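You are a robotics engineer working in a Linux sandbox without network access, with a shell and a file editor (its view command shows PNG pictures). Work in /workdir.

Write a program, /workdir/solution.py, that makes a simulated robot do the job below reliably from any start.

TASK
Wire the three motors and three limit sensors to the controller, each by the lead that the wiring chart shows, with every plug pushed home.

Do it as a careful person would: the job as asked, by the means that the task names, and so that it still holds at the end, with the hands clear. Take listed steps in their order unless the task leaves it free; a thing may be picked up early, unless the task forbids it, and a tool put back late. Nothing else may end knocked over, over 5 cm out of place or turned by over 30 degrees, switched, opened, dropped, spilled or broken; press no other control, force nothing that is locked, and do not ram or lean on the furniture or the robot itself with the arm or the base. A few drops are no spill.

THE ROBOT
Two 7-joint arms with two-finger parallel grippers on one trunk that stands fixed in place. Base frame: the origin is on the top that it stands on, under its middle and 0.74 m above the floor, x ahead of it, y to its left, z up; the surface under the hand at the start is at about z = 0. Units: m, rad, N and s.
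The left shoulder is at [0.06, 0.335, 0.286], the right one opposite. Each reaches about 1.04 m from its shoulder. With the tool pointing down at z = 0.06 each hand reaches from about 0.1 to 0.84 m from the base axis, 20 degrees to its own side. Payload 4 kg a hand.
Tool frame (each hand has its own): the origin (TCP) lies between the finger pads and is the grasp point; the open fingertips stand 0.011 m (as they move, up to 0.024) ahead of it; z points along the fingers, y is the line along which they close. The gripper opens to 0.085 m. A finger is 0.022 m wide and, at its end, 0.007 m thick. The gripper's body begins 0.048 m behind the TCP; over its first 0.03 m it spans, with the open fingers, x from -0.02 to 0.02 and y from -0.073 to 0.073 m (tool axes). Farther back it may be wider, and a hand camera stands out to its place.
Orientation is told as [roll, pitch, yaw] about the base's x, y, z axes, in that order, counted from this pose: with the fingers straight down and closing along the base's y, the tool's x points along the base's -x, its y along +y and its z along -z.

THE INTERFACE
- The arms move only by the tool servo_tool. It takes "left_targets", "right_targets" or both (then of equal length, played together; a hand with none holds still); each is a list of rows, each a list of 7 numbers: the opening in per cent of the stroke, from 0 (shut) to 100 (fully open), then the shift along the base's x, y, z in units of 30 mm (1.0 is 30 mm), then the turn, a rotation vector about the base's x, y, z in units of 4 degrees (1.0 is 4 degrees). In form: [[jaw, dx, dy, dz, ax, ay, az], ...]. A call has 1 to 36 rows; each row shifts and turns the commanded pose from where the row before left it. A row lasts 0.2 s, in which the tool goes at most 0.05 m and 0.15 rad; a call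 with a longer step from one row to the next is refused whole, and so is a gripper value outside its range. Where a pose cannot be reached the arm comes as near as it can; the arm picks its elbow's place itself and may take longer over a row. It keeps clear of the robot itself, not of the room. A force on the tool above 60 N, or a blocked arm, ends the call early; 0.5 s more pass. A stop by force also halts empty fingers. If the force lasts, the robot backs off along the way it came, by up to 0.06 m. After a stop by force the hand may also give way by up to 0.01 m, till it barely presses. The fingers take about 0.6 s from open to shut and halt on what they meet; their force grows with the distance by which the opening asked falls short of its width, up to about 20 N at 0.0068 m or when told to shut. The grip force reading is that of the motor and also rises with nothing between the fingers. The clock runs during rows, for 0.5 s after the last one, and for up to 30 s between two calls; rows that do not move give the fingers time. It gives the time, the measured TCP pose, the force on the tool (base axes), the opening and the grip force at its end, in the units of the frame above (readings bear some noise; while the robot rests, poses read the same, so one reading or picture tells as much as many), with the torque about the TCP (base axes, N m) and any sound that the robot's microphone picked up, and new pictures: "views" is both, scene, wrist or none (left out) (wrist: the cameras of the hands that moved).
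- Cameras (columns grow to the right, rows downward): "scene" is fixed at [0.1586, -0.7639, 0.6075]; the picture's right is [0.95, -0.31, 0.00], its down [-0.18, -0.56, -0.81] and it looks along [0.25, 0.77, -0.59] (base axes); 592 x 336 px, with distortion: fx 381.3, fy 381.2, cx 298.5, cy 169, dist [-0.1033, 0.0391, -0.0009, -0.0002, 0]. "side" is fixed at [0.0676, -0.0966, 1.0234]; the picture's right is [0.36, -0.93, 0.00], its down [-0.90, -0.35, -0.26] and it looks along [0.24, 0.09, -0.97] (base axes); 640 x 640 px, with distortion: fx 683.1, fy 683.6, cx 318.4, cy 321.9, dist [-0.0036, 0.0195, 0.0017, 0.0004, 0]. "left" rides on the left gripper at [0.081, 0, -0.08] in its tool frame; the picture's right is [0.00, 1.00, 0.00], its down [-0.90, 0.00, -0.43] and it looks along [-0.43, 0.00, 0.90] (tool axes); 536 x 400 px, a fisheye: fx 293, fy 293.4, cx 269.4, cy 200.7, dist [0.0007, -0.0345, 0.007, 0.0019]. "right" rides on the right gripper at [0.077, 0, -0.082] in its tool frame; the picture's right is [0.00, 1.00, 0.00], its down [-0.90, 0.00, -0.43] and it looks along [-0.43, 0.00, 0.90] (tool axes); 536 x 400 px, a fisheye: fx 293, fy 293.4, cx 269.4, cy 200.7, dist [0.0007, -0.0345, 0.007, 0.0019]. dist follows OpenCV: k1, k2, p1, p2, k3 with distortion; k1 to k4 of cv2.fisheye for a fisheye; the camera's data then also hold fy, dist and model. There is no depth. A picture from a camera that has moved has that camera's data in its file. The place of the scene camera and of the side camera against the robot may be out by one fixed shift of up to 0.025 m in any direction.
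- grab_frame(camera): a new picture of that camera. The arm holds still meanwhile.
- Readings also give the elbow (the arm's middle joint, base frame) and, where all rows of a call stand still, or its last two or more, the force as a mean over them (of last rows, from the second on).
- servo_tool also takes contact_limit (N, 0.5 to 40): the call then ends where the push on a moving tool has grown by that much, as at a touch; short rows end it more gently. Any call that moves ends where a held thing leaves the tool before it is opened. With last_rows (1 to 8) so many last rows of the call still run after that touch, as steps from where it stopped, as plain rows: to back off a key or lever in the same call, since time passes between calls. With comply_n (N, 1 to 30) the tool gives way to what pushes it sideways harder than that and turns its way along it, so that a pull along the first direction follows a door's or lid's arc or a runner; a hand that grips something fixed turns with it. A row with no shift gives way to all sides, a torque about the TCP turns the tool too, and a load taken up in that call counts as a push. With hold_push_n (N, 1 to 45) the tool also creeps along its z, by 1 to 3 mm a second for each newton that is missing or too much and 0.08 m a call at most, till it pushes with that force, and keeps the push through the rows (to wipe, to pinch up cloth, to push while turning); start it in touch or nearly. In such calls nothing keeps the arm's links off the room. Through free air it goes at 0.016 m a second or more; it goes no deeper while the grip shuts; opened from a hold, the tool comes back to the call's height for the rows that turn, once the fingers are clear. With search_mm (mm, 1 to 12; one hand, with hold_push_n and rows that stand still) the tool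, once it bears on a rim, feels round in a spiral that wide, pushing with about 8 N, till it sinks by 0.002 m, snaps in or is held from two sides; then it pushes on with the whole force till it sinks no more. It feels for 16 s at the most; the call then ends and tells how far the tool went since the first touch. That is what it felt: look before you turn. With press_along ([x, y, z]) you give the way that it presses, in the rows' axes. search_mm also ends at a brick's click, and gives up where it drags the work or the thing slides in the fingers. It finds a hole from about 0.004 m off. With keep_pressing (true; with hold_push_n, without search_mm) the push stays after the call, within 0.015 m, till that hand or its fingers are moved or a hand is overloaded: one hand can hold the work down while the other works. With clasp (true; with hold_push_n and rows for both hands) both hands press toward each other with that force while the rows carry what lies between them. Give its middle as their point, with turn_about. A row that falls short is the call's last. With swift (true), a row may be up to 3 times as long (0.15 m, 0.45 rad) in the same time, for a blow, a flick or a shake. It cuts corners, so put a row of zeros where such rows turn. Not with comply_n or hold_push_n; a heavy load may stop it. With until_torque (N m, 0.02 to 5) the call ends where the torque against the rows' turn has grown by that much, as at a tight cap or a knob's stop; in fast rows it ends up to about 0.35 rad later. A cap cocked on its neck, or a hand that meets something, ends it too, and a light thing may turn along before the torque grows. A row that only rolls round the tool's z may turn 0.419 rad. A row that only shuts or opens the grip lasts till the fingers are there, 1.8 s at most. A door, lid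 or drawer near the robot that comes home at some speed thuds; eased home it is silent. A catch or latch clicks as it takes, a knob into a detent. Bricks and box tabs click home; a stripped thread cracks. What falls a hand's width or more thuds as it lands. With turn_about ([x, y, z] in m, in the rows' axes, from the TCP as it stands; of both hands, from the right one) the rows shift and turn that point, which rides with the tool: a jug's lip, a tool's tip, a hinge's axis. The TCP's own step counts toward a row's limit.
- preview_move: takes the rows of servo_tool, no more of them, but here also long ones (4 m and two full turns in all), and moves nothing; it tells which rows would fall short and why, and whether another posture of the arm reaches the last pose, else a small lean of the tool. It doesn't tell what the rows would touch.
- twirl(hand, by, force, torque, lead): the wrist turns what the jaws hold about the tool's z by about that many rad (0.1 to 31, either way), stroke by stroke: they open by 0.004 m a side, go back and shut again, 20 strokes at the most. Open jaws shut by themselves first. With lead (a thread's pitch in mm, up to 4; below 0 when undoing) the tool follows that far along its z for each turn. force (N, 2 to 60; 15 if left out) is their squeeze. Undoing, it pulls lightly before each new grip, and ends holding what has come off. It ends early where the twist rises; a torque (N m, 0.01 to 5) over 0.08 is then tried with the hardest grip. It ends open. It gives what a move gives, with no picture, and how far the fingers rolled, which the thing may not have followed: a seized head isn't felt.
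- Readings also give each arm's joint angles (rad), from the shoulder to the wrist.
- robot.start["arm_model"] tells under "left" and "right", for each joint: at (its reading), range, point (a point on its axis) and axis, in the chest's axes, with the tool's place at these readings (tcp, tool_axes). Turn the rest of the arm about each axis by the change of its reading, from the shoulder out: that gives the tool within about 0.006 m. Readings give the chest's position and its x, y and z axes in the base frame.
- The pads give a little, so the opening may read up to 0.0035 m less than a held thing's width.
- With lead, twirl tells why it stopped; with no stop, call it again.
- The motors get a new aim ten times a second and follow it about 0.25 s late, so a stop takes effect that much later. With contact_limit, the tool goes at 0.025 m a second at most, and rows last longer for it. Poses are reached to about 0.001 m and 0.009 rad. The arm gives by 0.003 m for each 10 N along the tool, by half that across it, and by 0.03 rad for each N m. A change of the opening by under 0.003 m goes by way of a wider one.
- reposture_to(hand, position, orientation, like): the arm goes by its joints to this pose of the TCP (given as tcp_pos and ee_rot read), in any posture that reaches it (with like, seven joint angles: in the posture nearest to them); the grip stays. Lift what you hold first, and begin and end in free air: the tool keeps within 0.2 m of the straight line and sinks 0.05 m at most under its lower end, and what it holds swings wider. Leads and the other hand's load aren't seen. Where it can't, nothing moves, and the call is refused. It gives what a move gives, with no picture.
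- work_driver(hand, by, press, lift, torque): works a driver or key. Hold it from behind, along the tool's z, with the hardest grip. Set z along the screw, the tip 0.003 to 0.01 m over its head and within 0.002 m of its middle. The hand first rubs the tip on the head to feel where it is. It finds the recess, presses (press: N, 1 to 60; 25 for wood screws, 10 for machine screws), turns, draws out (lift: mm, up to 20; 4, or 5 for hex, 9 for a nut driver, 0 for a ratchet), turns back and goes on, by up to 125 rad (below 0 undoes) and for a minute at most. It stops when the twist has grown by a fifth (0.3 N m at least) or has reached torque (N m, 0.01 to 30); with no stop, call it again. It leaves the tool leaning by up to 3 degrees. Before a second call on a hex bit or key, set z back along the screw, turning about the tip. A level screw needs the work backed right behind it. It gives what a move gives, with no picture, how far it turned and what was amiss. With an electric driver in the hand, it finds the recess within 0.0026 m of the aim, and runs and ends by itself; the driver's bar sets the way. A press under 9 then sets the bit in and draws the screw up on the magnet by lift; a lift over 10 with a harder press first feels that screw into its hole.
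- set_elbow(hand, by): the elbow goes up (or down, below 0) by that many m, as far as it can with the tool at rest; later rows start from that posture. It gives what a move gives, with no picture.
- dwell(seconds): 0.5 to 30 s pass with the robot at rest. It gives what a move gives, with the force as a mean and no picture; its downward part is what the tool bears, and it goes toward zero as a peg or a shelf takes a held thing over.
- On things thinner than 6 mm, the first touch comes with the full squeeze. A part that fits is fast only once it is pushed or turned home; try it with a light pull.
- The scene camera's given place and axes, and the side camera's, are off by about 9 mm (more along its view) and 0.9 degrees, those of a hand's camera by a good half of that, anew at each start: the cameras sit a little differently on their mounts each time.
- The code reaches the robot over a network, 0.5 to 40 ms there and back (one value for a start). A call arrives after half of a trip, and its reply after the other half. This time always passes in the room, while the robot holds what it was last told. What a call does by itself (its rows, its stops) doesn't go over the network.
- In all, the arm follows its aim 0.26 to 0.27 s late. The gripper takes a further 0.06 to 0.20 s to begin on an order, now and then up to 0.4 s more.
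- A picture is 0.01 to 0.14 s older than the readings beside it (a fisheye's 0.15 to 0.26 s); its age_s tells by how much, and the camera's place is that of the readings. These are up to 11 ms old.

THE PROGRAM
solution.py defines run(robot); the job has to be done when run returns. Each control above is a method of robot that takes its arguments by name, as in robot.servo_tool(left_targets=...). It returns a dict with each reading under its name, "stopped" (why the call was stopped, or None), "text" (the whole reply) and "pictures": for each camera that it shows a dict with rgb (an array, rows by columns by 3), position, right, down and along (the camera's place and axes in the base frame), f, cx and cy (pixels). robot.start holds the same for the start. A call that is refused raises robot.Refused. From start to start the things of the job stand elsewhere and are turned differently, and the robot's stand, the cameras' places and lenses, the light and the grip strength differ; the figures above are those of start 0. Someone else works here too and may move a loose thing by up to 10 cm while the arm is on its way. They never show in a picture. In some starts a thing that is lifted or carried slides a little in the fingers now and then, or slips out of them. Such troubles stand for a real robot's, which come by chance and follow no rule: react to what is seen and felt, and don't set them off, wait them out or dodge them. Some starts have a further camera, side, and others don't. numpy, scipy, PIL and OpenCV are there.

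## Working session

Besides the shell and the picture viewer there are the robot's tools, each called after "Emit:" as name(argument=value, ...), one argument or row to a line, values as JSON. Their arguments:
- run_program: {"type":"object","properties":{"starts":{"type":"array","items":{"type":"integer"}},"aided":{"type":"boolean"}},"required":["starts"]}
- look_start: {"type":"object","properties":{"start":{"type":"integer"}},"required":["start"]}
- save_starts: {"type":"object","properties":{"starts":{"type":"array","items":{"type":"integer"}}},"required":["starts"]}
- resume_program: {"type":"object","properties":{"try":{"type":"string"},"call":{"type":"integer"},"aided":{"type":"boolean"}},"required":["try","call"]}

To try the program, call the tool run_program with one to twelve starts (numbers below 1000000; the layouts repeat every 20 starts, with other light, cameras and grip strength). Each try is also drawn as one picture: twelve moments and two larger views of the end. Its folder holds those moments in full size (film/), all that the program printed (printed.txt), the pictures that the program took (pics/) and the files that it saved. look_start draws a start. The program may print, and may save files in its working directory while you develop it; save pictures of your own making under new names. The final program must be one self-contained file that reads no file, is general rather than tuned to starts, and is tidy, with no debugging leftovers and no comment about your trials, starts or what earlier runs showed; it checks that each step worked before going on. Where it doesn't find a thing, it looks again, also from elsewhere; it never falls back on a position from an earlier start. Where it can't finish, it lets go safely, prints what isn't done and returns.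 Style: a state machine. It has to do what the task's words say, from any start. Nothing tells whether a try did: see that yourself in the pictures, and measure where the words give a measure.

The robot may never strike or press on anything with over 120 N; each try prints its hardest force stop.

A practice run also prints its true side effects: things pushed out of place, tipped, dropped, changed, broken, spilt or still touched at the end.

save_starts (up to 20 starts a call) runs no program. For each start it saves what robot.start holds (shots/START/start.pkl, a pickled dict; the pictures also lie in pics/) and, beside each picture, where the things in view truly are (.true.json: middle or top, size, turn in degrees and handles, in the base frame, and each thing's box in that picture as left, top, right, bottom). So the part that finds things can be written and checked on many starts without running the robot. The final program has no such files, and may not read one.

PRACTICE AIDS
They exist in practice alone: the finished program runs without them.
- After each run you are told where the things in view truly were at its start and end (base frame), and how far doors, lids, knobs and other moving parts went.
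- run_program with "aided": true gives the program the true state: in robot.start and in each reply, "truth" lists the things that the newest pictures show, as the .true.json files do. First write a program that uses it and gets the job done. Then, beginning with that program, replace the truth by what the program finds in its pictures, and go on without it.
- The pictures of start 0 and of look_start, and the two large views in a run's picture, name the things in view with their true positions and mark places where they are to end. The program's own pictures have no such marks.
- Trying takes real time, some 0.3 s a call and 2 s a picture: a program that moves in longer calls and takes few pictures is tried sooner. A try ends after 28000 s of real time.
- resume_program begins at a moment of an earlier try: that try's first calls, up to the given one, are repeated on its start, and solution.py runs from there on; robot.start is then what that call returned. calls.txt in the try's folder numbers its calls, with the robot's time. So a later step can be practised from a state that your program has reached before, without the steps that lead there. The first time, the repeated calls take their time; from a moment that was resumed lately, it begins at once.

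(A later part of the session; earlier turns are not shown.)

```bash
cd /workdir && cat src/50_arm.py src/60_hand.py
```

```text
# ---------------------------------------------------------------- the arms and the room

def hand_outline(opening):
    """Points on the fingers and their links, in the tool frame."""
    heights, known = [0.0, 0.016, 0.032, 0.039, 0.046, 0.054, 0.062, 0.072, 0.083, 0.094], [0, 0.032, 0.046, 0.072, 0.094]
    half_x = np.interp(heights, [0.03, 0.05, 0.07], [FINGER_WIDTH / 2, 0.014, 0.02])
    half_y = np.interp(heights, known, np.array([FINGER_THICKNESS, 0.015, 0.032, 0.057, 0.064])
                       + np.array([1, 1, 1, 0.15, 0.15]) * opening / 2)
    return np.array([[i * x, j * y, FINGERTIP - h] for x, y, h in zip(half_x, half_y, heights)
                     for i in (-1, 0, 1) for j in (-1, 0, 1)])


def zyz_angles(R):
    """Both sets of z-y-z angles of rotation matrices: (2, n, 3)."""
    first = np.stack([np.arctan2(R[:, 1, 2], R[:, 0, 2]), np.arccos(np.clip(R[:, 2, 2], -1, 1)),
                      np.arctan2(R[:, 2, 1], -R[:, 2, 0])], -1)
    return np.array([first, first * [1, -1, 1] + [np.pi, 0, np.pi]])


def steps(start, goals, shift=0.04, angle=0.13):
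    """Poses at short steps along straight lines through the goals."""
    poses = []
    for goal in goals:
        d, w = goal.p - start.p, rotvec(goal.R @ start.R.T)
        count = int(max(norm(d) / shift, norm(w) / angle)) + 1
        poses += [Pose(start.p + d * k / count, from_rotvec(w * k / count) @ start.R) for k in range(1, count + 1)]
        start = goal
    return poses


class Arm:
    """The kinematics of one arm, for many postures at once."""
    # Balls (x, y, z, radius in the tool frame) round the gripper's body, the wrist and the cameras.
    HAND_BALLS = np.array([[0, 0, -0.1, 0.045], [0, 0, -0.16, 0.052], [0, 0, -0.23, 0.06],
                           [0.08, 0, -0.09, 0.028], [0.055, 0, -0.16, 0.048]])
    UPPER_ARM, FOREARM = ((0.35, 0.05), (0.7, 0.058), (1.0, 0.072)), ((0.35, 0.055), (0.7, 0.055), (1.0, 0.065))

    def __init__(self, model, chest):
        self.at, self.limits = np.array(model["at"]), np.array(model["range"]).T
        self.points, self.axes = chest.apply(model["point"]), unit(np.array(model["axis"]) @ chest.R.T)
        self.crosses = np.array([np.cross(np.eye(3), axis) for axis in self.axes])
        self.tool = chest @ Pose(model["tcp"], np.array(model["tool_axes"]).T)
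        points, axes, tcp, self.upright_tool = self.chain(np.zeros(7))
        self.signs = np.sign(axes[np.arange(7), [2, 1] * 3 + [2]])
        self.shoulder = points[1]
        self.lengths = np.diff([points[1, 2], points[3, 2], points[5, 2], tcp[2]])

    def chain(self, q):
        """The joints' points and axes and the tool's place and axes."""
        R, shift, points, axes = np.broadcast_to(np.eye(3), q.shape[:-1] + (3, 3)), 0.0, [], []
        for i, cross in enumerate(self.crosses):
            points.append(R @ self.points[i] + shift)
            axes.append(R @ self.axes[i])
            angle = (q[..., i] - self.at[i])[..., None, None]
            R = R @ (np.eye(3) + np.sin(angle) * cross + (1 - np.cos(angle)) * (cross @ cross))
            shift = points[-1] - R @ self.points[i]
        return np.stack(points, -2), np.stack(axes, -2), R @ self.tool.p + shift, R @ self.tool.R

    def follow(self, q, poses):
        """The postures that the servo's least joint motion leads to: (poses, n, 7)."""
        track = []
        for pose in poses:
            points, axes, tcp, R = self.chain(q)
            jacobian = np.concatenate([np.cross(axes, tcp[:, None] - points), axes], -1)
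            error = np.concatenate([pose.p - tcp, rotvec(pose.R @ R.swapaxes(1, 2))], -1)[..., None]
            q = q + (jacobian @ np.linalg.solve(jacobian.swapaxes(1, 2) @ jacobian + 1e-5 * np.eye(6), error))[..., 0]
            track.append(q)
        return np.array(track)

    def reaches(self, pose):
        """Whether the wrist is neither too near to the shoulder nor too far from it."""
        upper, fore, hand = self.lengths
        span = norm(pose.p - hand * pose.R[:, 2] - self.shoulder)
        return np.sqrt(upper ** 2 + fore ** 2 + 2 * upper * fore * np.cos(self.limits[1, 3] - 0.06)) < span < upper + fore - 0.02

    def postures(self, pose):
        """Postures that reach a pose, with the elbow at many places above the arm."""
        if not self.reaches(pose):
            return np.zeros((0, 7))
        upper, fore, hand = self.lengths
        span = pose.p - hand * pose.R[:, 2] - self.shoulder
        along = (upper ** 2 - fore ** 2 + span @ span) / (2 * norm(span))
        side = unit(np.cross(span, EZ))
        swivel = np.arange(-85, 90, 10)[:, None] * DEG
        elbow = along * unit(span) + np.sqrt(upper ** 2 - along ** 2) * (
            np.cos(swivel) * np.cross(side, unit(span)) + np.sin(swivel) * side)
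        a, b = unit(elbow), unit(span - elbow)
        hinge = unit(np.cross(a, b))
        shoulders = zyz_angles(np.stack([np.cross(hinge, a), hinge, a], -1))
        wrists = zyz_angles(np.stack([np.cross(hinge, b), hinge, b], 1) @ pose.R @ self.upright_tool.T)
        bend = np.arccos(np.sum(a * b, -1))[:, None]
        q = np.concatenate([np.hstack([s, bend, w]) for s in shoulders for w in wrists]) * self.signs
        q = wrap(self.follow(wrap(q), [pose] * 3)[-1])
        return q[self.slack(q) > 0]

    def slack(self, q):
        """How far the joints are from their ends, less a margin."""
        return (np.minimum(q - self.limits[0], self.limits[1] - q) * [1, 1, 1, 3, 1, 1, 1]).min(-1) - 0.1

    def balls(self, q):
        """Centres and radii of balls round the arm, and the tool's place and axes."""
        points, _, tcp, R = self.chain(q)
        shoulder, elbow, wrist = (points[..., i, :] for i in (1, 3, 5))
        centres = ([shoulder + f * (elbow - shoulder) for f, _ in self.UPPER_ARM]
                   + [elbow + f * (wrist - elbow) for f, _ in self.FOREARM]
                   + [tcp + R @ ball[:3] for ball in self.HAND_BALLS])
        radii = [r for _, r in self.UPPER_ARM + self.FOREARM] + list(self.HAND_BALLS[:, 3])
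        return np.stack(centres, -2), np.array(radii), tcp, R


class Room:
    """The things that the hands and arms keep clear of, as boxes."""

    def __init__(self, face, middle, edge):
        self.face, self.middle, self.edge = face, middle, edge
        right, left = middle + np.array(ROW_SPAN)
        far = 9.0
        self.boxes = np.array([
            [[face, right, -far], [face + DEVICE_DEPTH, left, DEVICE_HEIGHT]],
            [[face + 0.016, right, -far], [face + DEVICE_DEPTH, left, 0.105]],     # shafts and plungers
            [[face + 0.075, -far, -far], [far, left, 0.1]],                        # the chart's foot
            [[face + 0.12, -far, -far], [far, left, 0.3]],
            [[face + 0.25, -far, -far], [far, far, far]],                          # the walls
            [[-far, edge, -far], [far, far, far]],
            [[0.08, -far, -far], [far, right - 0.09, 0.04]],                       # other work on the table
            [[face + 0.03, -far, -far], [far, right - 0.07, 0.3]],
            [[-0.06, -0.04, -far], [0.06, 0.04, 1.1]],                             # the robot's mast
        ])
        self.filled = set()     # the sockets with a plug in them

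    def distance(self, points):
        plugs = [[[self.face - 0.045, self.middle + s.offset - 0.009, -1], [self.face, self.middle + s.offset + 0.009, 0.041]]
                 for s in self.filled]
        boxes = np.concatenate([self.boxes, np.reshape(plugs, (-1, 2, 3))])
        beyond = np.maximum(boxes[:, 0] - points[..., None, :], points[..., None, :] - boxes[:, 1])
        return (norm(np.maximum(beyond, 0)) + np.minimum(beyond.max(-1), 0)).min(-1)

    def hand_gap(self, tcp, R, opening):
        """The room left round the fingers and their links."""
        return self.distance(tcp[..., None, :] + hand_outline(opening) @ R.swapaxes(-1, -2)).min(-1)
# ---------------------------------------------------------------- moving a hand

class Hitch(Exception):
    """A step did not go as planned."""


class Hand:
    """One arm with its gripper and camera. Both hands share the newest readings."""

    def __init__(self, robot, name, readings):
        self.robot, self.name, self.readings = robot, name, readings
        chest = Pose(readings["chest position"], np.array(readings["chest axes"]).T)
        self.arm = Arm(robot.start["arm_model"][name], chest)
        self.opening = min(self.width, STROKE)
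        self.mount = Pose(np.zeros(3), np.eye(3))     # corrects the camera's stated pose
        self.parked = self.q                          # its posture while the other hand works
        self.other = self.room = None

    @property
    def pose(self):
        roll, pitch, yaw = self.readings[self.name + "_ee_rot"]
        return Pose(self.readings[self.name + "_tcp_pos"], attitude(yaw, pitch, roll) @ TOOL_DOWN)

    @property
    def q(self):
        return np.array(self.readings[self.name + "_joint angles"])

    @property
    def width(self):
        return self.readings[self.name + "_gripper_width"]

    def view(self):
        """The picture that came with the last move."""
        picture = self.readings["pictures"][self.name]
        return View(picture, View.stated_pose(picture) @ self.mount)

    def glide(self, *goals, opening=None, rest=0, step=0.04, **options):
        """Goes in straight lines through the goals and rests for some rows. Tells why it was stopped."""
        if opening is not None:
            self.opening = opening
        jaw, poses = 100 * self.opening / STROKE, [self.pose] + steps(self.pose, goals, step)
        rows = [[jaw, *(b.p - a.p) / 0.03, *rotvec(b.R @ a.R.T) / (4 * DEG)] for a, b in zip(poses, poses[1:])]
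        rows = np.array(rows + [[jaw, 0, 0, 0, 0, 0, 0]] * rest, float).tolist()
        for first in range(0, len(rows), 36):
            self.readings.update(self.robot.servo_tool(**{self.name + "_targets": rows[first:first + 36]}, **options))
            if self.readings["stopped"]:
                break
        return self.readings["stopped"]

    def move(self, *goals, **options):
        """A glide through free air, which has to arrive."""
        stopped = self.glide(*goals, **options)
        if stopped or norm(self.pose.p - goals[-1].p) > 0.012 or norm(rotvec(self.pose.R @ goals[-1].R.T)) > 0.06:
            raise Hitch(f"the {self.name} hand fell short ({stopped})")

    def settle(self, goal, tolerance):
        for _ in range(3):
            if norm(goal.p - self.pose.p) < tolerance:
                break
            self.move(Pose(self.pose.p + 0.85 * (goal.p - self.pose.p), goal.R), rest=1)

    def look(self, *goals, **options):
        stopped = self.glide(*goals, rest=4, views="wrist", **options)
        if stopped:
            raise Hitch(f"the {self.name} hand was stopped ({stopped})")
        return self.view()

    def gaps(self, q, opening):
        """The room left round the arm and round the fingers, in these postures."""
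        centres, radii, tcp, R = self.arm.balls(q)
        others, other_radii, other_tcp, _ = self.other.arm.balls(self.other.parked)
        columns = [self.other.arm.shoulder * [1, 1, f] for f in (0.3, 0.65, 1.0)]
        others, other_radii = np.vstack([others, other_tcp, *columns]), np.r_[other_radii, 0.08, 0.06, 0.06, 0.07]
        to_other = norm(np.concatenate([centres, tcp[..., None, :]], -2)[..., None, :] - others) - other_radii
        to_other = (to_other.min(-1) - np.r_[radii, 0.07]).min(-1) - 0.02
        to_column = (norm(centres[..., 6:, :2] - self.arm.shoulder[:2]) - radii[6:] - 0.06
                     + np.maximum(centres[..., 6:, 2] - self.arm.shoulder[2], 0)).min(-1)
        to_room = (np.minimum(self.room.distance(centres), centres[..., 2] - 0.02) - radii).min(-1)
        return np.minimum.reduce([to_other, to_column, to_room]), self.room.hand_gap(tcp, R, opening)

    def strain(self, q, poses, opening):
        """A cost for serving the poses from each of the postures q; infinite where it cannot be done."""
        track = np.concatenate([q[None], self.arm.follow(q, steps(poses[0], poses))])
        slack = self.arm.slack(track).min(0)
        fit = (slack > 0) & (abs(np.diff(track, axis=0)).max((0, 2)) < 0.4)
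        cost = np.full(len(q), np.inf)
        if fit.any():
            gap = self.gaps(track[::2, fit], opening)[0].min(0)
            cost[fit] = np.where(gap > 0, 0.6 / (slack[fit] + 0.1) + 0.1 / (abs(gap) + 0.02), np.inf)
        return cost

    def ways(self, poses, opening):
        """Postures at the first pose from which the servo gets through all the poses: (cost, posture), best first."""
        if not all(self.arm.reaches(pose) for pose in poses):
            return []
        q = self.arm.postures(poses[0])
        if len(q) == 0:
            return []
        cost = self.strain(q, poses, opening) + abs(q - self.q).max(-1) / JOINT_SPEED
        return [(cost[i], q[i]) for i in np.argsort(cost) if np.isfinite(cost[i])]

    def passable(self, track):
        """Which of these tracks of postures (steps, n, 7) keep clear, as far as their ends do."""
        tcp = self.arm.chain(track)[2]
        clear = tcp[..., 2].min(0) > np.minimum(tcp[0, :, 2], tcp[-1, :, 2]).clip(max=0.12) - 0.012
        for gap in self.gaps(track, STROKE / 2):
            ends = np.minimum(np.minimum(gap[0], gap[-1]), 0.02)
            clear &= (gap.min(0) > ends - 0.004)
        return clear & (self.arm.slack(track[1:]).min(0) > -0.05)

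    def swings(self, start, goal):
        """Which of these straight ways in joint space the robot may take."""
        shares = np.linspace(0, 1, 13)[:, None, None]
        track = start + shares * (goal - start)
        tcp = self.arm.chain(track)[2]
        clear = ((norm(tcp - tcp[0] - shares * (tcp[-1] - tcp[0])).max(0) < 0.16)
                 & (tcp[..., 2].min(0) > np.minimum(tcp[0, :, 2], tcp[-1, :, 2]) - 0.035))
        if clear.any():
            clear[clear] = self.passable(track[:, clear])
        return clear

    def route(self, goal):
        """Postures by which the arm gets to a posture; None where no way is found."""
        start, random = self.q[None], np.random.default_rng(0)
        if self.swings(start, goal[None])[0]:
            return [goal]
        for spread in (0.15, 0.3, 0.5, 0.8):
            via = (start + goal) / 2 + spread * random.normal(size=(500, 7))
            via = via[self.arm.slack(via) > 0]
            via = via[(np.minimum(*self.gaps(via, STROKE)) > 0.02) & (self.arm.chain(via)[2][:, 2] > 0.12)]
            via = via[np.argsort(abs(via - start).max(-1) + abs(via - goal).max(-1))[:150]]
            via = via[self.swings(start, via)]
            via = via[self.swings(via, goal[None])]
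            if len(via):
                return [via[0], goal]
        return None

    def go_to(self, poses, opening):
        """Travels to the first pose, in a posture from which the servo gets through the others."""
        ways = self.ways(poses, opening)
        if not ways:
            raise Hitch(f"the {self.name} hand cannot reach there")
        for goals in ([poses[0]], [Pose(np.r_[p.p[:2], max(p.p[2], 0.17)], p.R) for p in (self.pose, poses[0])] + poses[:1]):
            track = np.concatenate([self.q[None, None], self.arm.follow(self.q[None], steps(self.pose, goals))])
            if (abs(np.diff(track, axis=0)).max() < 0.4 and self.passable(track)[0]
                    and self.strain(track[-1], poses, opening)[0] < ways[0][0]):
                return self.move(*goals, opening=opening)
        if self.opening > STROKE / 2 > opening:
            self.glide(opening=opening, rest=1)
        for _, goal in ways[:6]:
            route = self.route(goal)
            if route:
                for posture in route:
                    self.reposture(posture)
                return self.move(poses[0], opening=opening)
        raise Hitch(f"the {self.name} arm finds no way there")

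    def reposture(self, q):
        _, _, tcp, R = self.arm.chain(q)
        angles = Rotation.from_matrix(R @ TOOL_DOWN).as_euler("xyz")
        try:
            self.readings.update(self.robot.reposture_to(hand=self.name, position=tcp.tolist(),
                                                         orientation=angles.tolist(), like=q.tolist()))
        except self.robot.Refused as refusal:
            raise Hitch(f"the {self.name} arm refused a posture ({refusal})") from refusal
        if self.readings["stopped"]:
            raise Hitch(f"the {self.name} arm was stopped ({self.readings['stopped']})")

    def park(self):
        """Goes up and out of the other hand's way."""
        place = [0.3, min(0.9 * self.arm.shoulder[1], self.room.edge - 0.2), 0.58]
        poses = [hand_pose(place, yaw * DEG, 25 * DEG) for yaw in (0, 40, -40)]
        costs = [min([np.inf] + [cost for cost, _ in self.ways([pose], self.opening)]) for pose in poses]
        self.go_to([poses[np.argmin(costs)]], self.opening)
        self.parked = self.q
```

```bash
cd /workdir && cat src/70_plan.py src/80_job.py
```

```text
# ---------------------------------------------------------------- planning

Plug = namedtuple("Plug", "colour kind pose")
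Grasp = namedtuple("Grasp", "cost pose opening")
Plan = namedtuple("Plan", "cost hand grasp")
FAR_HOVER, NEAR_HOVER = 0.075, 0.025     # back along the tool from a grasp
CARRY_HEIGHT = 0.06


def backed(pose, distance):
    return pose.shifted(-distance * pose.R[:, 2])


def lowest_point(pose, opening):
    return pose.apply(hand_outline(opening))[:, 2].min()


def laid(plug):
    """The plug's pose with its sides upright, and flat on the table unless it is clearly propped up."""
    p, pitch = plug.pose.p, -np.arcsin(plug.pose.R[2, 0])
    if p[2] < plug.kind.height / 2 + 0.003 and abs(pitch) < 4 * DEG:
        p, pitch = [p[0], p[1], plug.kind.height / 2], 0.0
    return Pose(p, attitude(plug.pose.yaw, pitch))


class Surroundings:
    """What lies on and beside a plug, on a level grid in the plug's own axes."""

    def __init__(self, sight, plug):
        self.kind, pose = plug.kind, laid(plug)
        local = grid([-0.05, -0.05, 0], 0.002 * EX, 0.002 * EY, 51, 51)
        self.x, self.y, self.side = local[..., 0], abs(local[..., 1]), np.sign(local[..., 1])
        ground = Pose([*pose.p[:2], 0.004], turn(2, pose.yaw)).apply(local)
        foreign = sight.clutter(ground, [colour for colour in COLOURS if colour != plug.colour])
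        foreign = cv2.morphologyEx(foreign, cv2.MORPH_OPEN, np.ones((2, 1)))
        self.cables = np.where(self.y > plug.kind.width / 2 + 0.008, sight.clutter(ground), foreign)
        self.plugs = cv2.morphologyEx(self.cables, cv2.MORPH_OPEN, cv2.getStructuringElement(cv2.MORPH_ELLIPSE, (7, 7)))
        on_top = (abs(self.x) < BODY_LENGTH / 2 - 0.002) & (self.y < plug.kind.width / 2 - 0.002)
        self.cover = on_top & (sight.level(plug.colour, pose.apply(local + plug.kind.height / 2 * EZ)) < 0.3)

    def under_fingers(self, along, opening):
        """The shares of the fingers' way that are taken by cables (right, left), by other plugs, and by things on the plug."""
        band = abs(self.x - along) < FINGER_WIDTH / 2 + 0.002
        beside = band & (self.y > self.kind.width / 2) & (self.y < opening / 2 + FINGER_THICKNESS + 0.002)
        cables = np.array([self.cables[beside & (self.side == side)].mean() for side in (-1, 1)])
        return cables, self.plugs[beside].mean(), self.cover[band & (self.y < 0.005)].mean()


def grasps(plug, surroundings, room):
    """Ways to set the fingers round a plug, best first. Near the devices the hand has to lean away."""
    pose, kind, found = laid(plug), plug.kind, []
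    for along, spare in product((-0.002, -0.008, 0.003), (0.012, 0.007)):
        opening = kind.width + spare
        cables, plugs, cover = surroundings.under_fingers(along, opening)
        hindrance = 2 * cables.sum() + 40 * plugs + 30 * cover + 150 * abs(along + 0.002) + (spare < 0.01)
        corners = hand_outline(opening)
        floor = np.where(np.where(corners[:, 1] < 0, *cables) > 0.04, 0.0065, 0.0015).clip(pose.p[2] - kind.height / 2)
        for tilt, roll in product((5, 11, 22, 32), (0, -8, 8, -15, 15, -21, 21, -26, 26)):
            hand = pose @ Pose(along * EX, turn(0, roll * DEG) @ turn(1, -tilt * DEG) @ TOOL_DOWN)
            hand = backed(hand, np.max(floor - hand.apply(corners)[:, 2]) / -hand.R[2, 2])
            bite = kind.height / 2 - pose.inverse().apply(hand.apply(FINGERTIP * EZ))[2]
            gap = room.hand_gap(hand.p, hand.R, opening)
            if gap > 0.0015 and bite > 0.0025:
                cost = (hindrance + 0.12 * abs(roll) + 0.05 * abs(tilt - 11) + 500 * max(0.009 - bite, 0)
                        + 500 * max(0.004 - gap, 0))
                found.append(Grasp(cost, hand, opening))
    return sorted(found, key=lambda grasp: grasp.cost)


def carry_path(start, goal, anchor, face):
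    """The poses of a plug on its way to above a goal: up, clear of the devices, and slackening its lead."""
    lifted = np.r_[start.p[:2], CARRY_HEIGHT]
    if anchor is not None:
        lifted += 0.03 * unit((anchor.p - start.p) * [1, 1, 0])
    above = np.r_[goal.p[:2], CARRY_HEIGHT]
    clear = np.array([face - 0.075, np.inf, np.inf])
    return [start.shifted(0.025 * EZ), Pose(np.minimum(lifted, clear), start.R),
            Pose(np.minimum(above, clear), goal.R), Pose(above, goal.R)]


def first_feasible(hands, options, route):
    """The cheapest of the grasps whose route of poses one of the hands can serve, as a plan; or None."""
    plans = []
    for extra, hand in zip((0.0, 1.5), hands):
        tries = 0
        for grasp in options:
            if tries == 8 or (plans and grasp.cost + extra > plans[0].cost):
                break
            poses = route(grasp)
            if poses and all(hand.arm.reaches(pose) for pose in poses):
                tries += 1
                if hand.ways(poses, grasp.opening):
                    plans.insert(0, Plan(grasp.cost + extra, hand, grasp))
                    break
    return plans[0] if plans else None


def free_spots(sight, room):
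    """Places in the open in front of the devices, and the share of the table round each that leads cover."""
    points = grid([room.face - 0.28, room.middle - 0.32, 0.003], 0.002 * EX, 0.002 * EY, 101, 341)
    cover = cv2.blur(sight.clutter(points), (31, 31))
    return points[::10, ::10].reshape(-1, 3), cover[::10, ::10].ravel()
# ---------------------------------------------------------------- the state machine

class State(Enum):
    (FIND_DEVICES, CALIBRATE, READ_CHART, SURVEY, CHOOSE, APPROACH, GRASP, CARRY, INSERT, RELEASE,
     PUT_DOWN, TUG, VERIFY, PUSH_HOME, RECOVER, PARK, DONE) = range(17)


class Wiring:
    """Each state is a method of the same name, which returns the next state or raises a Hitch."""
    MOST_FAILURES = 9       # for one lead
    MOST_HITCHES = 60

    def __init__(self, robot):
        self.readings = dict(robot.start)
        self.left, self.right = (Hand(robot, name, self.readings) for name in HANDS)
        self.left.other, self.right.other = self.right, self.left
        self.hand = self.right          # the one at work; the other one is parked
        self.room = self.row = self.chart = None
        self.sight, self.loose = None, []       # from the last survey
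        self.plug = self.socket = self.taking = self.grip = None
        self.failures, self.troubles, self.hitches = Counter(), [], 0
        self.checked = set()

    def run(self):
        state = State.FIND_DEVICES
        while state is not State.DONE:
            try:
                dbg("STATE", state.name)  #DEV
                state = getattr(self, state.name.lower())()
            except Hitch as hitch:
                print(f"{state.name}: {hitch}")
                self.hitches += 1
                if state is State.PARK:
                    state = State.DONE
                elif self.chart is None or self.hitches > self.MOST_HITCHES:
                    state = State.PARK
                else:
                    state = State.SURVEY if state is State.RECOVER else State.RECOVER
        missing = [socket.name for socket in SOCKETS if socket not in self.checked]
        print(f"Not done: no plug is known to be home in {', '.join(missing)}." if missing else "All twelve plugs are home.")

    # ---- what the states share

    def set_room(self, room):
        self.room = self.left.room = self.right.room = room

    def seat(self, socket):
        """The pose of a plug that is home in a socket."""
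        return self.row @ Pose([-BODY_LENGTH / 2, socket.offset, 0], np.eye(3))

    def sockets_of(self, colour):
        return [socket for socket in SOCKETS if self.chart[socket.line] == colour]

    def open_sockets(self, colour):
        return [socket for socket in self.sockets_of(colour) if socket not in self.room.filled]

    def anchor(self, colour):
        """The pose of the lead's plug that is already home, if there is one."""
        return next((self.seat(socket) for socket in self.sockets_of(colour) if socket in self.room.filled), None)

    def use(self, hand):
        if hand is not self.hand:
            self.hand.park()
            self.hand = hand
        return hand

    def look_from(self, *poses, opening=STROKE / 3):
        """A view from the first of these poses that a hand can reach, or None."""
        for hand, pose in product((self.hand, self.hand.other), poses):
            if hand.ways([pose], opening):
                self.use(hand).go_to([pose], opening)
                return hand.look()
        return None

    def fail(self, reason):
        """Notes where the plug in work gave trouble, and ends the step."""
        self.failures[self.plug.colour] += 1
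        self.troubles.append(self.plug)
        raise Hitch(f"{self.plug.colour} plug: {reason}")

    def troubles_with(self, plug):
        return sum(other.colour == plug.colour and norm(other.pose.p - plug.pose.p) < 0.02 for other in self.troubles)

    def route(self, plug, socket, grasp):
        """The hand's poses from above a plug till it is home; None where the hand would not fit in."""
        start, seat = laid(plug), self.seat(socket)
        hold = start.inverse() @ grasp.pose
        hold = Pose(np.zeros(3), turn(0, -np.arctan2(hold.R[2, 1], hold.R[1, 1]))) @ hold
        home = seat @ hold
        if self.room.hand_gap(home.p, home.R, grasp.opening) < 0.003:
            return None
        path = carry_path(grasp.pose @ hold.inverse(), seat.shifted(-0.02 * EX), self.anchor(plug.colour), self.room.face)
        return [backed(grasp.pose, FAR_HOVER), grasp.pose] + [pose @ hold for pose in path] + [home]

    def plan(self, plug, socket, sight, hands):
        options = grasps(plug, Surroundings(sight, plug), self.room)
        return first_feasible(hands, options, lambda grasp: self.route(plug, socket, grasp))

    def measure_grip(self, spread, doubt):
        """Finds the plug between the fingers. Tells whether it is still there."""
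        sight, kind = Sight(self.hand.look(), self.room), self.plug.kind
        if self.hand.width < 0.008:
            return False
        pose, score = fit_plug([sight], self.plug.colour, kind, self.hand.pose @ self.grip,
                               [spread, 0.0006, spread, 0, 30 * spread, 0.01], [doubt, 0.001, doubt, 1, 50 * doubt, 0.02])
        grip = self.hand.pose.inverse() @ pose
        dbg("grip", round(score, 2), self.hand.width, "change", six(self.grip.inverse() @ grip), "is", six(Pose(-FINGERTIP * EZ, TOOL_DOWN).inverse() @ grip), sights=[sight], plug=self.plug._replace(pose=pose))  #DEV
        if score > 0.35:
            self.grip = grip
        return score > 0.35

    def let_go(self):
        """Opens the fingers a little and backs away."""
        self.hand.glide(opening=min(self.hand.width + 0.011, STROKE), rest=4)
        self.grip = None
        self.hand.move(backed(self.hand.pose, 0.035))

    def seat_gap(self, sight, socket):
        """How far the socket's plug stands out from home; None where it is not seen there."""
        seat, colour = self.seat(socket), self.chart[socket.line]
        pose, score = fit_plug([sight], colour, socket.kind, seat, [0.003, 0.0006, 0, 0, 0, 0.01], [0.02, 0.001, 1, 1, 1, 0.02])
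        dbg("seat", socket.name, round(score, 2), six(seat.inverse() @ pose), sights=[sight], plug=Plug(colour, socket.kind, pose))  #DEV
        return seat.p[0] - pose.p[0] if score > 0.4 else None

    # ---- the states

    def find_devices(self):
        views = [self.left.view(), self.right.view()]
        for lift in (0.05, 0.05, None):
            score, face, middle = max(find_row(view) for view in views)
            edge = find_table_edge(views[0], (face, middle)) if score > 0.6 else None
            if edge is not None or lift is None:
                break
            views = [hand.look(hand.pose.shifted(lift * EZ)) for hand in (self.left, self.right)]
        if score <= 0.6:
            raise Hitch("the controller is not to be seen")
        dbg("row", score, face, middle, edge)  #DEV
        self.set_room(Room(face, middle, middle + ROW_SPAN[1] + 0.1 if edge is None else edge))
        self.left.parked, self.right.parked = self.left.q, self.right.q
        return State.CALIBRATE

    def calibrate(self):
        room, rows = self.room, []
        self.hand = self.left if room.middle > 0.1 else self.right
        for hand in (self.hand.other, self.hand):
            self.use(hand)
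            y, pictures = np.clip(0.3 * hand.arm.shoulder[1], room.middle - 0.22, room.middle + 0.2), []
            for back, turned in ((0.06, 35), (0.08, 22), (0.05, 15)):
                poses = [hand_pose([room.face - back, y - 0.04 * side, 0.08 + 0.02 * abs(side)], side * turned * DEG, 12 * DEG)
                         for side in (-1, 0, 1)]
                if hand.ways(poses, STROKE):
                    hand.go_to(poses, STROKE)
                    pictures += [hand.look(pose).picture for pose in poses]
                    result = calibrate(pictures, room)
                    if result:
                        break
            else:
                raise Hitch(f"the {hand.name} camera does not make out the sockets")
            rows.append(result[0])
            hand.row, hand.mount = result
            dbg("calibrated", hand.name, six(hand.row), six(hand.mount))  #DEV
        self.row = rows[-1]
        self.set_room(Room(*self.row.p[:2], room.edge))
        return State.READ_CHART

    def read_chart(self):
        for back, aside, height, tilt in ((0.02, 0, 0.2, 30), (0, 0.02, 0.33, 10), (0.03, 0.02, 0.25, 35)):
            pose = hand_pose([self.room.face - back, self.room.middle + aside, height], 0, tilt * DEG)
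            view = self.look_from(pose, opening=STROKE)
            self.chart = view and read_chart(view, self.room)
            if self.chart:
                print("The chart shows:", ", ".join(f"{s.name} {self.chart[s.line]}" for s in SOCKETS if not s.on_controller))
                return State.SURVEY
        raise Hitch("the chart cannot be read")

    def survey(self):
        """Looks for the loose plugs from above, and from nearer by where some are missing."""
        self.plug, room = None, self.room
        wanted = [c for c in COLOURS if self.open_sockets(c) and self.failures[c] < self.MOST_FAILURES]
        if not wanted:
            return State.VERIFY
        low, high = [room.face - 0.42, room.middle - 0.42], [room.face - 0.005, room.middle + 0.45]
        found, self.sight = [], None
        for back, aside, height in ((0.2, 0, 0.33), (0.1, 0.17, 0.2), (0.1, -0.17, 0.2), (0.22, 0.2, 0.24), (0.22, -0.2, 0.24)):
            place = [room.face - back, room.middle + aside, height]
            view = self.look_from(*[hand_pose(place, yaw * DEG) for yaw in (0, 15, -15)])
            if view is None:
                continue
            sight = Sight(view, room)
            self.sight = self.sight or sight
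            for colour in wanted:
                kind, anchor = self.sockets_of(colour)[0].kind, self.anchor(colour)
                for score, pose in find_plugs(sight, colour, kind, low, high):
                    seated = anchor is not None and norm(np.cross(anchor.p - pose.p, unit(view.pose.p - pose.p))) < 0.018
                    if score > 0.45 and not seated:
                        found.append((score, Plug(colour, kind, pose)))
            self.loose = []
            for _, plug in sorted(found, key=lambda entry: 0.1 * self.troubles_with(entry[1]) - entry[0]):
                same = [other for other in self.loose if other.colour == plug.colour]
                if len(same) < len(self.open_sockets(plug.colour)) and all(norm(o.pose.p - plug.pose.p) > 0.02 for o in same):
                    self.loose.append(plug)
            dbg("survey", [(p.colour, round(s, 2), *(1000 * (p.pose.p - self.row.p)[:2]).round(), round(p.pose.yaw / DEG)) for s, p in found], survey=sight, plugs=self.loose)  #DEV
            if len(self.loose) == sum(len(self.open_sockets(colour)) for colour in wanted):
                break
        return State.CHOOSE

    def socket_for(self, plug):
        """A lead's left plug goes to its left socket."""
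        sockets = sorted(self.open_sockets(plug.colour), key=lambda socket: socket.offset)
        twins = [other for other in self.loose if other.colour == plug.colour and other is not plug]
        is_left = plug.pose.p[1] > twins[0].pose.p[1] if twins else plug.pose.yaw > 0
        return sockets[-1] if is_left else sockets[0]

    def choose(self):
        """Picks the plug nearest to the devices, where wired leads would soon cover it."""
        def postponement(plug):
            seat = self.seat(self.socket_for(plug)).p
            buried = sum(abs(other.pose.p[1] - seat[1]) < 0.05 and other.pose.p[0] > seat[0] - 0.09
                         for other in self.loose if other is not plug)
            return 40 * min(self.room.face - plug.pose.p[0], 0.25) + 5 * buried + 4 * self.troubles_with(plug)
        best, self.taking = np.inf, None
        for plug in sorted(self.loose, key=postponement):
            if postponement(plug) < best and self.troubles_with(plug) < 2:
                plan = self.plan(plug, self.socket_for(plug), self.sight, (self.hand, self.hand.other))
                dbg("option", plug.colour, round(postponement(plug), 1), plan and (round(plan.cost, 1), plan.hand.name))  #DEV
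                if plan and postponement(plug) + 0.4 * plan.cost < best:
                    best, self.taking, self.plug = postponement(plug) + 0.4 * plan.cost, plan, plug
        if self.taking is None:
            return State.TUG
        self.socket = self.socket_for(self.plug)
        return State.APPROACH

    def approach(self):
        """Looks at the plug from two heights, and fits the grasp to what is seen."""
        hand, sights = self.use(self.taking.hand), []
        self.row = hand.row
        dbg("take", self.plug.colour, "to", self.socket.name, hand.name)  #DEV
        for hover in (FAR_HOVER, NEAR_HOVER):
            grasp = self.taking.grasp
            hand.go_to([backed(grasp.pose, hover)] + self.route(self.plug, self.socket, grasp)[1:], grasp.opening)
            sights.append(Sight(hand.look(), self.room))
            spread = [0.003, 0.003, 0.002, 0.05, 0.06, 0.08] if len(sights) == 2 else [0.004, 0.004, 0, 0, 0, 0.1]
            pose, score = fit_plug(sights, self.plug.colour, self.plug.kind, self.plug.pose, spread)
            dbg("close", round(score, 2), six(self.plug.pose.inverse() @ pose), six(pose), sights=sights, plug=self.plug._replace(pose=pose))  #DEV
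            if score < 0.42:
                self.fail("it is not where it was seen")
            self.plug = self.plug._replace(pose=pose)
            self.taking = self.plan(self.plug, self.socket, sights[0], (hand,))
            if self.taking is None:
                self.fail("there is no way to take it as it lies")
        return State.GRASP

    def grasp(self):
        hand, grasp, kind = self.hand, self.taking.grasp, self.plug.kind
        hover, pose = backed(grasp.pose, NEAR_HOVER), laid(self.plug)
        hand.go_to([hover] + self.route(self.plug, self.socket, grasp)[1:], grasp.opening)
        hand.settle(hover, 0.0008)
        touched = hand.glide(grasp.pose, step=0.0028, rest=1, contact_limit=4)
        dbg("down", round(grasp.cost, 1), grasp.opening, six(pose.inverse() @ grasp.pose @ Pose(FINGERTIP * EZ, TOOL_DOWN)), "err", six(grasp.pose.inverse() @ hand.pose), "low", lowest_point(hand.pose, hand.width), touched)  #DEV
        if hand.pose.apply(FINGERTIP * EZ)[2] > pose.p[2] + kind.height / 2 - 0.002:
            self.fail("something is in the fingers' way")
        hand.glide(opening=0, rest=3)
        local = hand.pose.inverse() @ pose
        self.grip = Pose(local.p * [1, 0, 1], turn(1, np.arctan2(-local.R[2, 0], local.R[0, 0])))
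        dbg("shut", hand.width, self.readings[hand.name + "_wrist_force"], self.readings[hand.name + "_gripper_force"])  #DEV
        if not kind.width - 0.0035 < hand.width < kind.width + 0.0015 or not self.measure_grip(0.0015, 0.001):
            self.let_go()
            self.fail("the fingers did not take it squarely")
        return State.CARRY

    def before_socket(self, distance):
        """The hand's pose with the plug's tip so far from the socket."""
        return self.seat(self.socket).shifted(-(self.plug.kind.tip_length + distance) * self.row.R[:, 0]) @ self.grip.inverse()

    def carry(self):
        hand, front = self.hand, self.before_socket(0.007)
        path = carry_path(hand.pose @ self.grip, front @ self.grip, self.anchor(self.plug.colour), self.room.face)
        hand.move(*[pose @ self.grip.inverse() for pose in path], step=0.025)
        dbg("carried", hand.width, self.readings[hand.name + "_wrist_force"])  #DEV
        if not self.measure_grip(0.003, 0.002):
            self.fail("it has left the fingers")
        return State.INSERT

    def insert(self):
        """Presses the plug in, feeling for the opening, till it clicks or is seen to be home."""
        hand, kind = self.hand, self.plug.kind
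        for search in (4, 6, 8):
            home = self.before_socket(-kind.tip_length)
            if self.room.hand_gap(home.p, home.R, kind.width) < 0.001:
                break
            hand.move(self.before_socket(0.005))
            hand.settle(self.before_socket(0.004), 0.0007)
            aim = hand.pose  #DEV
            hand.glide(rest=5, hold_push_n=15, press_along=self.row.R[:, 0].tolist(), search_mm=search)
            clicked, short = "snap" in self.readings["text"], home.p[0] - hand.pose.p[0]
            dbg("pressed", clicked, "short", round(short * 1000, 1), "moved", six(Pose(hand.pose.p - aim.p, hand.pose.R @ aim.R.T)), self.readings[hand.name + "_wrist_force"], self.readings["stopped"])  #DEV
            if clicked or short < 0.002:
                return State.RELEASE
            hand.move(hand.pose.shifted((self.before_socket(0.008).p[0] - hand.pose.p[0]) * EX))
            if not self.measure_grip(0.003, 0.003):
                break
        self.fail("it does not go in")

    def release(self):
        self.let_go()
        gap = self.seat_gap(Sight(self.hand.look(), self.room), self.socket)
        if gap is None:
            self.fail("it did not stay in its socket")
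        self.room.filled.add(self.socket)
        print(f"{self.socket.name}: {self.plug.colour} plug in")
        return State.PUSH_HOME if gap > 0.0015 else State.SURVEY

    def push_home(self):
        return State.SURVEY

    def put_down(self):
        """Lays the plug on a free spot nearby."""
        hand, held = self.hand, self.hand.pose @ self.grip
        spots, cover = free_spots(self.sight, self.room)
        order = np.argsort(norm(spots - held.p) + 0.5 * cover + (spots[:, 0] > self.room.face - 0.11))
        for spot in spots[order[:40]]:
            goal = Pose([*spot[:2], self.plug.kind.height / 2 + 0.002], turn(2, held.yaw))
            path = [pose @ self.grip.inverse() for pose in carry_path(held, goal, None, self.room.face)]
            down = goal @ self.grip.inverse()
            down = down.shifted(max(0.002 - lowest_point(down, self.plug.kind.width), 0) * EZ)
            if np.isfinite(hand.strain(hand.q[None], [hand.pose, *path, down], 0.02)[0]):
                hand.move(*path, down.shifted(0.02 * EZ), step=0.025)
                hand.glide(down, step=0.003, contact_limit=4)
                break
        self.let_go()
        return State.SURVEY

    def tug(self):
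        dbg("TUG wanted")  #DEV
        return State.VERIFY

    def verify(self):
        """Looks at all sockets from near by."""
        self.checked = set()
        for first in range(0, len(SOCKETS), 3):
            group = SOCKETS[first:first + 3]
            view = self.look_from(hand_pose(self.seat(group[1]).p + [-0.02, 0, 0.1], 0, 10 * DEG), opening=STROKE)
            sight = Sight(view, self.room)
            for socket in group:
                gap = self.seat_gap(sight, socket)
                if gap is not None and gap < 0.0015:
                    self.checked.add(socket)
        return State.PARK

    def recover(self):
        """Gets the hand empty and up."""
        if self.grip is not None and self.hand.width > 0.008 and self.failures[self.plug.colour] <= self.MOST_FAILURES:
            return State.PUT_DOWN
        if self.hand.opening < 0.01:
            self.let_go()
        self.hand.glide(backed(self.hand.pose, max(0.1 - self.hand.pose.p[2], 0)))
        return State.SURVEY

    def park(self):
        if self.hand.opening < 0.01:
            self.let_go()
        if self.room:
            self.hand.park()
        return State.DONE


def run(robot):
    Wiring(robot).run()
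```

```bash
cd /workdir && cat dev/lib.py dev/rec.py dev/ed.py dev/sv.py dev/t11.py dev/build.sh; ls runs runs/008_start7 | head -80
```

```text
import glob,pickle,json,os,sys,time
exec(compile('\n\n'.join(open(f).read() for f in sorted(glob.glob('/workdir/src/*.py'))),'sol','exec'))
np.set_printoptions(precision=3,suppress=True,linewidth=220)
ROWS={**{s:(0.4745,-0.06) for s in (0,1,3,4,9,11,12,14,15,17,18)},2:(0.4745,0.035),13:(0.4745,0.035),5:(0.4245,0.19),6:(0.4745,0.19),7:(0.4245,0.39),8:(0.4745,0.24),10:(0.4245,0.34),16:(0.4745,0.34),19:(0.4745,0.39)}
def start(s): return pickle.load(open(f'/workdir/shots/{s}/start.pkl','rb'))
def truth(s):
    P={}
    for c in ('side','scene','left','right'):
        try: d=json.load(open(f'/workdir/shots/{s}/pics/000_{c}.true.json'))
        except: continue
        for t in d['things']:
            if 'plug' in t['name']: P[(t['name'],*t['centre'])]=(t['name'].split()[0],np.array(t['centre']),wrap((t['yaw']+90)*DEG))
    return list(P.values())
class Fake:
    """kinematic stand-in"""
    class Refused(Exception): pass
    def __init__(s,n):
        s.start=start(n); s.r={k:v for k,v in s.start.items()}; s.t=0; s.log=[]
        chest=Pose(s.r["chest position"],np.array(s.r["chest axes"]).T)
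        s.arms={h:Arm(s.start['arm_model'][h],chest) for h in HANDS}
    def set(s,h,q):
        _,_,p,R=s.arms[h].chain(q); s.r[h+'_joint angles']=q; s.r[h+'_tcp_pos']=p; s.r[h+'_ee_rot']=Rotation.from_matrix(R@TOOL_DOWN).as_euler('xyz'); s.r['t']=s.t
        return dict(s.r)
    def servo_tool(s,**k):
        h='left' if 'left_targets' in k else 'right'; q=np.array(s.r[h+'_joint angles']); _,_,p,R=s.arms[h].chain(q); P=[]
        for r in k[h+'_targets']:
            p=p+np.array(r[1:4])*0.03; R=from_rotvec(np.array(r[4:])*4*DEG)@R; P.append(Pose(p,R))
        s.t+=0.2*len(P)+0.5; s.log.append(f's{len(P)}')
        return s.set(h,s.arms[h].follow(q[None],P+P[-1:]*2)[-1,0])
    def reposture_to(s,hand,position,orientation,like):
        d=abs(np.array(like)-s.r[hand+'_joint angles']).max()/0.35; s.t+=d+0.5; s.log.append(f'R{d:.0f}')
        return s.set(hand,np.array(like))
def hands(robot,room):
    rd=dict(robot.start); H={h:Hand(robot,h,rd) for h in HANDS}
    H['left'].other,H['right'].other=H['right'],H['left']
    for h in H.values(): h.room=room
    return H
KIND={c:(BLADE if c in('red','green','blue') else PIN) for c in COLOURS}
def draw(img,view,pose,kind,k=1,col=(255,0,255),off=(0,0)):
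    pts,n,w,b=plug_outline(kind,(view.pose.p-pose.p)@pose.R)
    for u in view.project(pose.apply(pts)):
        cv2.circle(img,tuple(((u-off+0.5)*k*16-8).astype(int)),int(1.0*16*max(1,k/4)),col,-1,cv2.LINE_AA,4)
def crop(view,pose,kind,half=60,k=4,txt=''):
    c=view.project(pose.p).round().astype(int); o=c-half
    im=cv2.getRectSubPix(view.rgb,(2*half+1,2*half+1),(float(c[0]),float(c[1]))); im=cv2.resize(im,None,fx=k,fy=k,interpolation=cv2.INTER_CUBIC)
    draw(im,view,pose,kind,k,off=o)
    for i,l in enumerate(txt.split('\n')): cv2.putText(im,l,(3,14+14*i),0,0.45,(255,255,0),1,cv2.LINE_AA)
    return im
def mont(ims,cols,f='/workdir/v/a.png'):
    ims=list(ims); ims+=[ims[0]*0]*(-len(ims)%cols)
    cv2.imwrite(f,np.vstack([np.hstack(ims[i:i+cols]) for i in range(0,len(ims),cols)])[...,::-1])
def record(d):
    if not os.path.exists(d): d=glob.glob(f'/workdir/runs/{int(d):03d}_*')[0]
    out=[]; f=open(d+'/rec.pkl','rb')
    while True:
        try: out.append(pickle.load(f))
        except EOFError: return out
def six(P): return '(' + ' '.join(f'{v:.1f}' for v in P.p * 1000) + ' | ' + ' '.join(f'{v:.1f}' for v in Rotation.from_matrix(P.R).as_euler('xyz', degrees=True)) + ')'
def dbg(*a,**k): print(*a)


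import pickle as _pk, time as _tm, traceback as _tb, builtins as _bi
_run = run
_REC = None
def six(P):
    return '(' + ' '.join(f'{v:.1f}' for v in P.p * 1000) + ' | ' + ' '.join(f'{v:.1f}' for v in Rotation.from_matrix(P.R).as_euler('xyz', degrees=True)) + ')'
def _draw(img, view, pose, kind, k=1, col=(255, 0, 255), off=(0, 0)):
    pts, n, w, b = plug_outline(kind, (view.pose.p - pose.p) @ pose.R)
    for u in view.project(pose.apply(pts)):
        cv2.circle(img, tuple(((u - off + 0.5) * k * 16 - 8).astype(int)), 16, col, -1, cv2.LINE_AA, 4)
def dbg(*a, sights=None, plug=None, survey=None, plugs=()):
    r = _REC
    if r is None: return
    np.set_printoptions(precision=4, suppress=True, linewidth=250, legacy='1.25')
    _bi.print(f'[{r.n} {r.t:.0f}s]', *[round(float(x), 4) if isinstance(x, (float, np.floating)) else x for x in a], file=r.log, flush=True)
    if sights:
        v = sights[-1].view; c = v.project(plug.pose.p).round().astype(int); h = 70
        im = cv2.resize(cv2.getRectSubPix(v.rgb, (2 * h + 1, 2 * h + 1), (float(np.clip(c[0], 0, 535)), float(np.clip(c[1], 0, 399)))), None, fx=2, fy=2, interpolation=cv2.INTER_CUBIC)
        _draw(im, v, plug.pose, plug.kind, 2, off=c - h)
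        cv2.putText(im, f'{r.n} {a[0]} {a[1]}', (3, 14), 0, 0.5, (255, 255, 0), 1, cv2.LINE_AA)
        r.k += 1; cv2.imwrite(f'd_{r.n:04d}_{r.k:03d}_{a[0]}.jpg', im[..., ::-1])
    if survey:
        room = survey.room; P = grid([room.face + 0.03, room.middle + 0.46, 0.007], -0.001 * EY, -0.001 * EX, 920, 420)
        im = survey.view.sample(P)
        for p in plugs:
            u = lambda q: (int((room.middle + 0.46 - q[1]) * 1000), int((room.face + 0.03 - q[0]) * 1000))
            cv2.arrowedLine(im, u(p.pose.p), u(p.pose.apply([0.04, 0, 0])), (255, 0, 255), 1, cv2.LINE_AA)
        cv2.putText(im, f'{r.n}', (3, 410), 0, 0.7, (255, 255, 0), 1, cv2.LINE_AA)
        cv2.imwrite(f's_{r.n:04d}.jpg', im[..., ::-1])
class _Rec:
    def __init__(s, robot):
        s.r = robot; s.start = robot.start; s.Refused = robot.Refused; s.f = open('rec.pkl', 'wb'); s.n = 0; s.t = 0; s.k = 0
        s.log = open('log.txt', 'w')
        _pk.dump(('start', {}, dict(robot.start)), s.f)
    def __getattr__(s, name):
        def call(**k):
            s.n += 1
            try: r = getattr(s.r, name)(**k)
            except s.Refused as e:
                _pk.dump((name, k, str(e)), s.f); s.f.flush(); dbg('REFUSED', name, e); raise
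            s.t = r.get('t', s.t)
            heard = [l for l in r.get('text', '').split('\n') if 'heard' in l]
            if heard or r.get('stopped'): dbg('   ', name, heard, (r.get('stopped') or '')[:90])
            _pk.dump((name, k, dict(r)), s.f); s.f.flush()
            return r
        return call
def run(robot):
    global print, _REC
    _REC = rec = _Rec(robot); t0 = _tm.time()
    def print(*a):
        dbg('PRINT', *a)
        if 'plug in' not in a[0] and 'chart shows' not in a[0]: _bi.print(f'[{rec.n}]', *a)
    try: _run(rec)
    except Exception: print(_tb.format_exc())
    print(f'sim {rec.t:.0f} real {_tm.time() - t0:.0f} cpu {_tm.process_time():.0f}')
def sub(f,a,b):
    f='/workdir/src/'+[n for n in __import__('os').listdir('/workdir/src') if n.startswith(str(f))][0]
    s=open(f).read(); assert s.count(a)==1,(f,s.count(a),a); open(f,'w').write(s.replace(a,b))
def between(f,a,b,new):
    f='/workdir/src/'+[n for n in __import__('os').listdir('/workdir/src') if n.startswith(str(f))][0]
    s=open(f).read(); i=s.index(a); j=s.index(b,i+len(a)) if b else len(s); open(f,'w').write(s[:i]+new+s[j:])
import sys,glob,cv2,numpy as np
# sv.py run start kind(s|d) [from to] [scale]
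d=f'/workdir/runs/{int(sys.argv[1]):03d}_start{sys.argv[2]}'; kind=sys.argv[3]
lo,hi=(int(sys.argv[4]),int(sys.argv[5])) if len(sys.argv)>5 else (0,9999)
fs=[f for f in sorted(glob.glob(f'{d}/{kind[0]}_*.jpg')) if lo<=int(f.split('/')[-1][2:6])<=hi and kind[1:] in f.split('/')[-1]]
ims=[cv2.imread(f) for f in fs]
if kind[0]=='s':
    k=0.68 if len(ims)>6 else 1; cols=3 if len(ims)>6 else 2
    ims=[cv2.resize(i,None,fx=k,fy=k,interpolation=cv2.INTER_AREA) for i in ims][:18]
else: cols=min(7,len(ims)); ims=ims[:35]
ims+=[ims[0]*0]*(-len(ims)%cols)
cv2.imwrite('/workdir/v/a.png',np.vstack([np.hstack(ims[i:i+cols]) for i in range(0,len(ims),cols)])); print(len(fs))
from lib import *
import cProfile
out=pickle.load(open('chart.pkl','rb'))
for s,(row,V) in out.items():
    F=Fake(s); W=Wiring(F); room=Room(row[0],row[1],row[1]+.46); W.set_room(room); W.row=Pose(row,np.eye(3)); W.chart=['green', 'red', 'blue', 'purple', 'yellow', 'white']
    W.left.park(); W.right.park(); print(s,F.log)
    v=View(V[2][0],Pose(*V[2][1:])); W.look_from=lambda *a,**k:v
    t=time.time(); W.survey(); print('survey',time.time()-t)
    for p in W.loose:
        t=time.time(); pl=W.plan(p,W.socket_for(p),W.sight,(W.right,W.left))
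        print(p.colour,six(Pose(p.pose.p-row,p.pose.R)),W.socket_for(p).name,pl and (round(pl.cost,1),pl.hand.name,pl.grasp.opening,six(laid(p).inverse()@pl.grasp.pose@Pose(FINGERTIP*EZ,TOOL_DOWN))),np.hstack(Surroundings(W.sight,p).under_fingers(-0.002,p.kind.width+.012)).round(2),round(time.time()-t,1))
    t=time.time(); W.choose(); print('choose',W.plug.colour,time.time()-t)
#!/bin/bash
# usage: build.sh (dev build) | build.sh final
cd /workdir
python3 - "$@" <<'P'
import sys,glob
final='final' in sys.argv
parts=[open(f).read().strip('\n') for f in sorted(glob.glob('src/*.py'))+[a for a in sys.argv[1:] if a!='final']+([] if final else ['dev/rec.py'])]
text='\n\n\n'.join(parts)+'\n'
if final: text=''.join(l for l in text.splitlines(True) if not l.rstrip().endswith('#DEV'))
open('solution.py','w').write(text)
P
python3 -m py_compile solution.py && wc -l solution.py
runs:
002_start4
003_start0
004_start0
005_start0
006_start0
007_start0
007_start13
007_start7
007_start8
008_start0
008_start13
008_start7
008_start8

runs/008_start7:
calls.txt
d_0022_001_close.jpg
d_0024_002_close.jpg
d_0029_003_grip.jpg
d_0031_004_grip.jpg
d_0037_005_seat.jpg
d_0042_006_close.jpg
d_0044_007_close.jpg
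d_0048_008_grip.jpg
d_0050_009_grip.jpg
d_0056_010_seat.jpg
d_0060_011_close.jpg
d_0062_012_close.jpg
d_0066_013_grip.jpg
d_0068_014_grip.jpg
d_0075_015_seat.jpg
d_0081_016_close.jpg
d_0083_017_close.jpg
d_0087_018_grip.jpg
d_0089_019_grip.jpg
d_0095_020_seat.jpg
d_0102_021_close.jpg
d_0104_022_close.jpg
d_0108_023_grip.jpg
d_0110_024_grip.jpg
d_0117_025_seat.jpg
d_0121_026_close.jpg
d_0123_027_close.jpg
d_0127_028_grip.jpg
d_0129_029_grip.jpg
d_0135_030_seat.jpg
d_0139_031_close.jpg
d_0141_032_close.jpg
d_0147_033_grip.jpg
d_0149_034_grip.jpg
d_0156_035_seat.jpg
d_0167_036_close.jpg
d_0169_037_close.jpg
d_0173_038_grip.jpg
d_0175_039_grip.jpg
d_0181_040_seat.jpg
d_0187_041_close.jpg
d_0189_042_close.jpg
d_0205_043_close.jpg
d_0207_044_close.jpg
d_0212_045_grip.jpg
d_0214_046_grip.jpg
d_0222_047_seat.jpg
d_0227_048_close.jpg
d_0229_049_close.jpg
d_0239_050_close.jpg
d_0241_051_close.jpg
d_0251_052_close.jpg
d_0253_053_close.jpg
d_0261_054_seat.jpg
d_0261_055_seat.jpg
d_0261_056_seat.jpg
d_0263_057_seat.jpg
d_0263_058_seat.jpg
d_0263_059_seat.jpg
d_0265_060_seat.jpg
d_0265_061_seat.jpg
d_0265_062_seat.jpg
d_0267_063_seat.jpg
```

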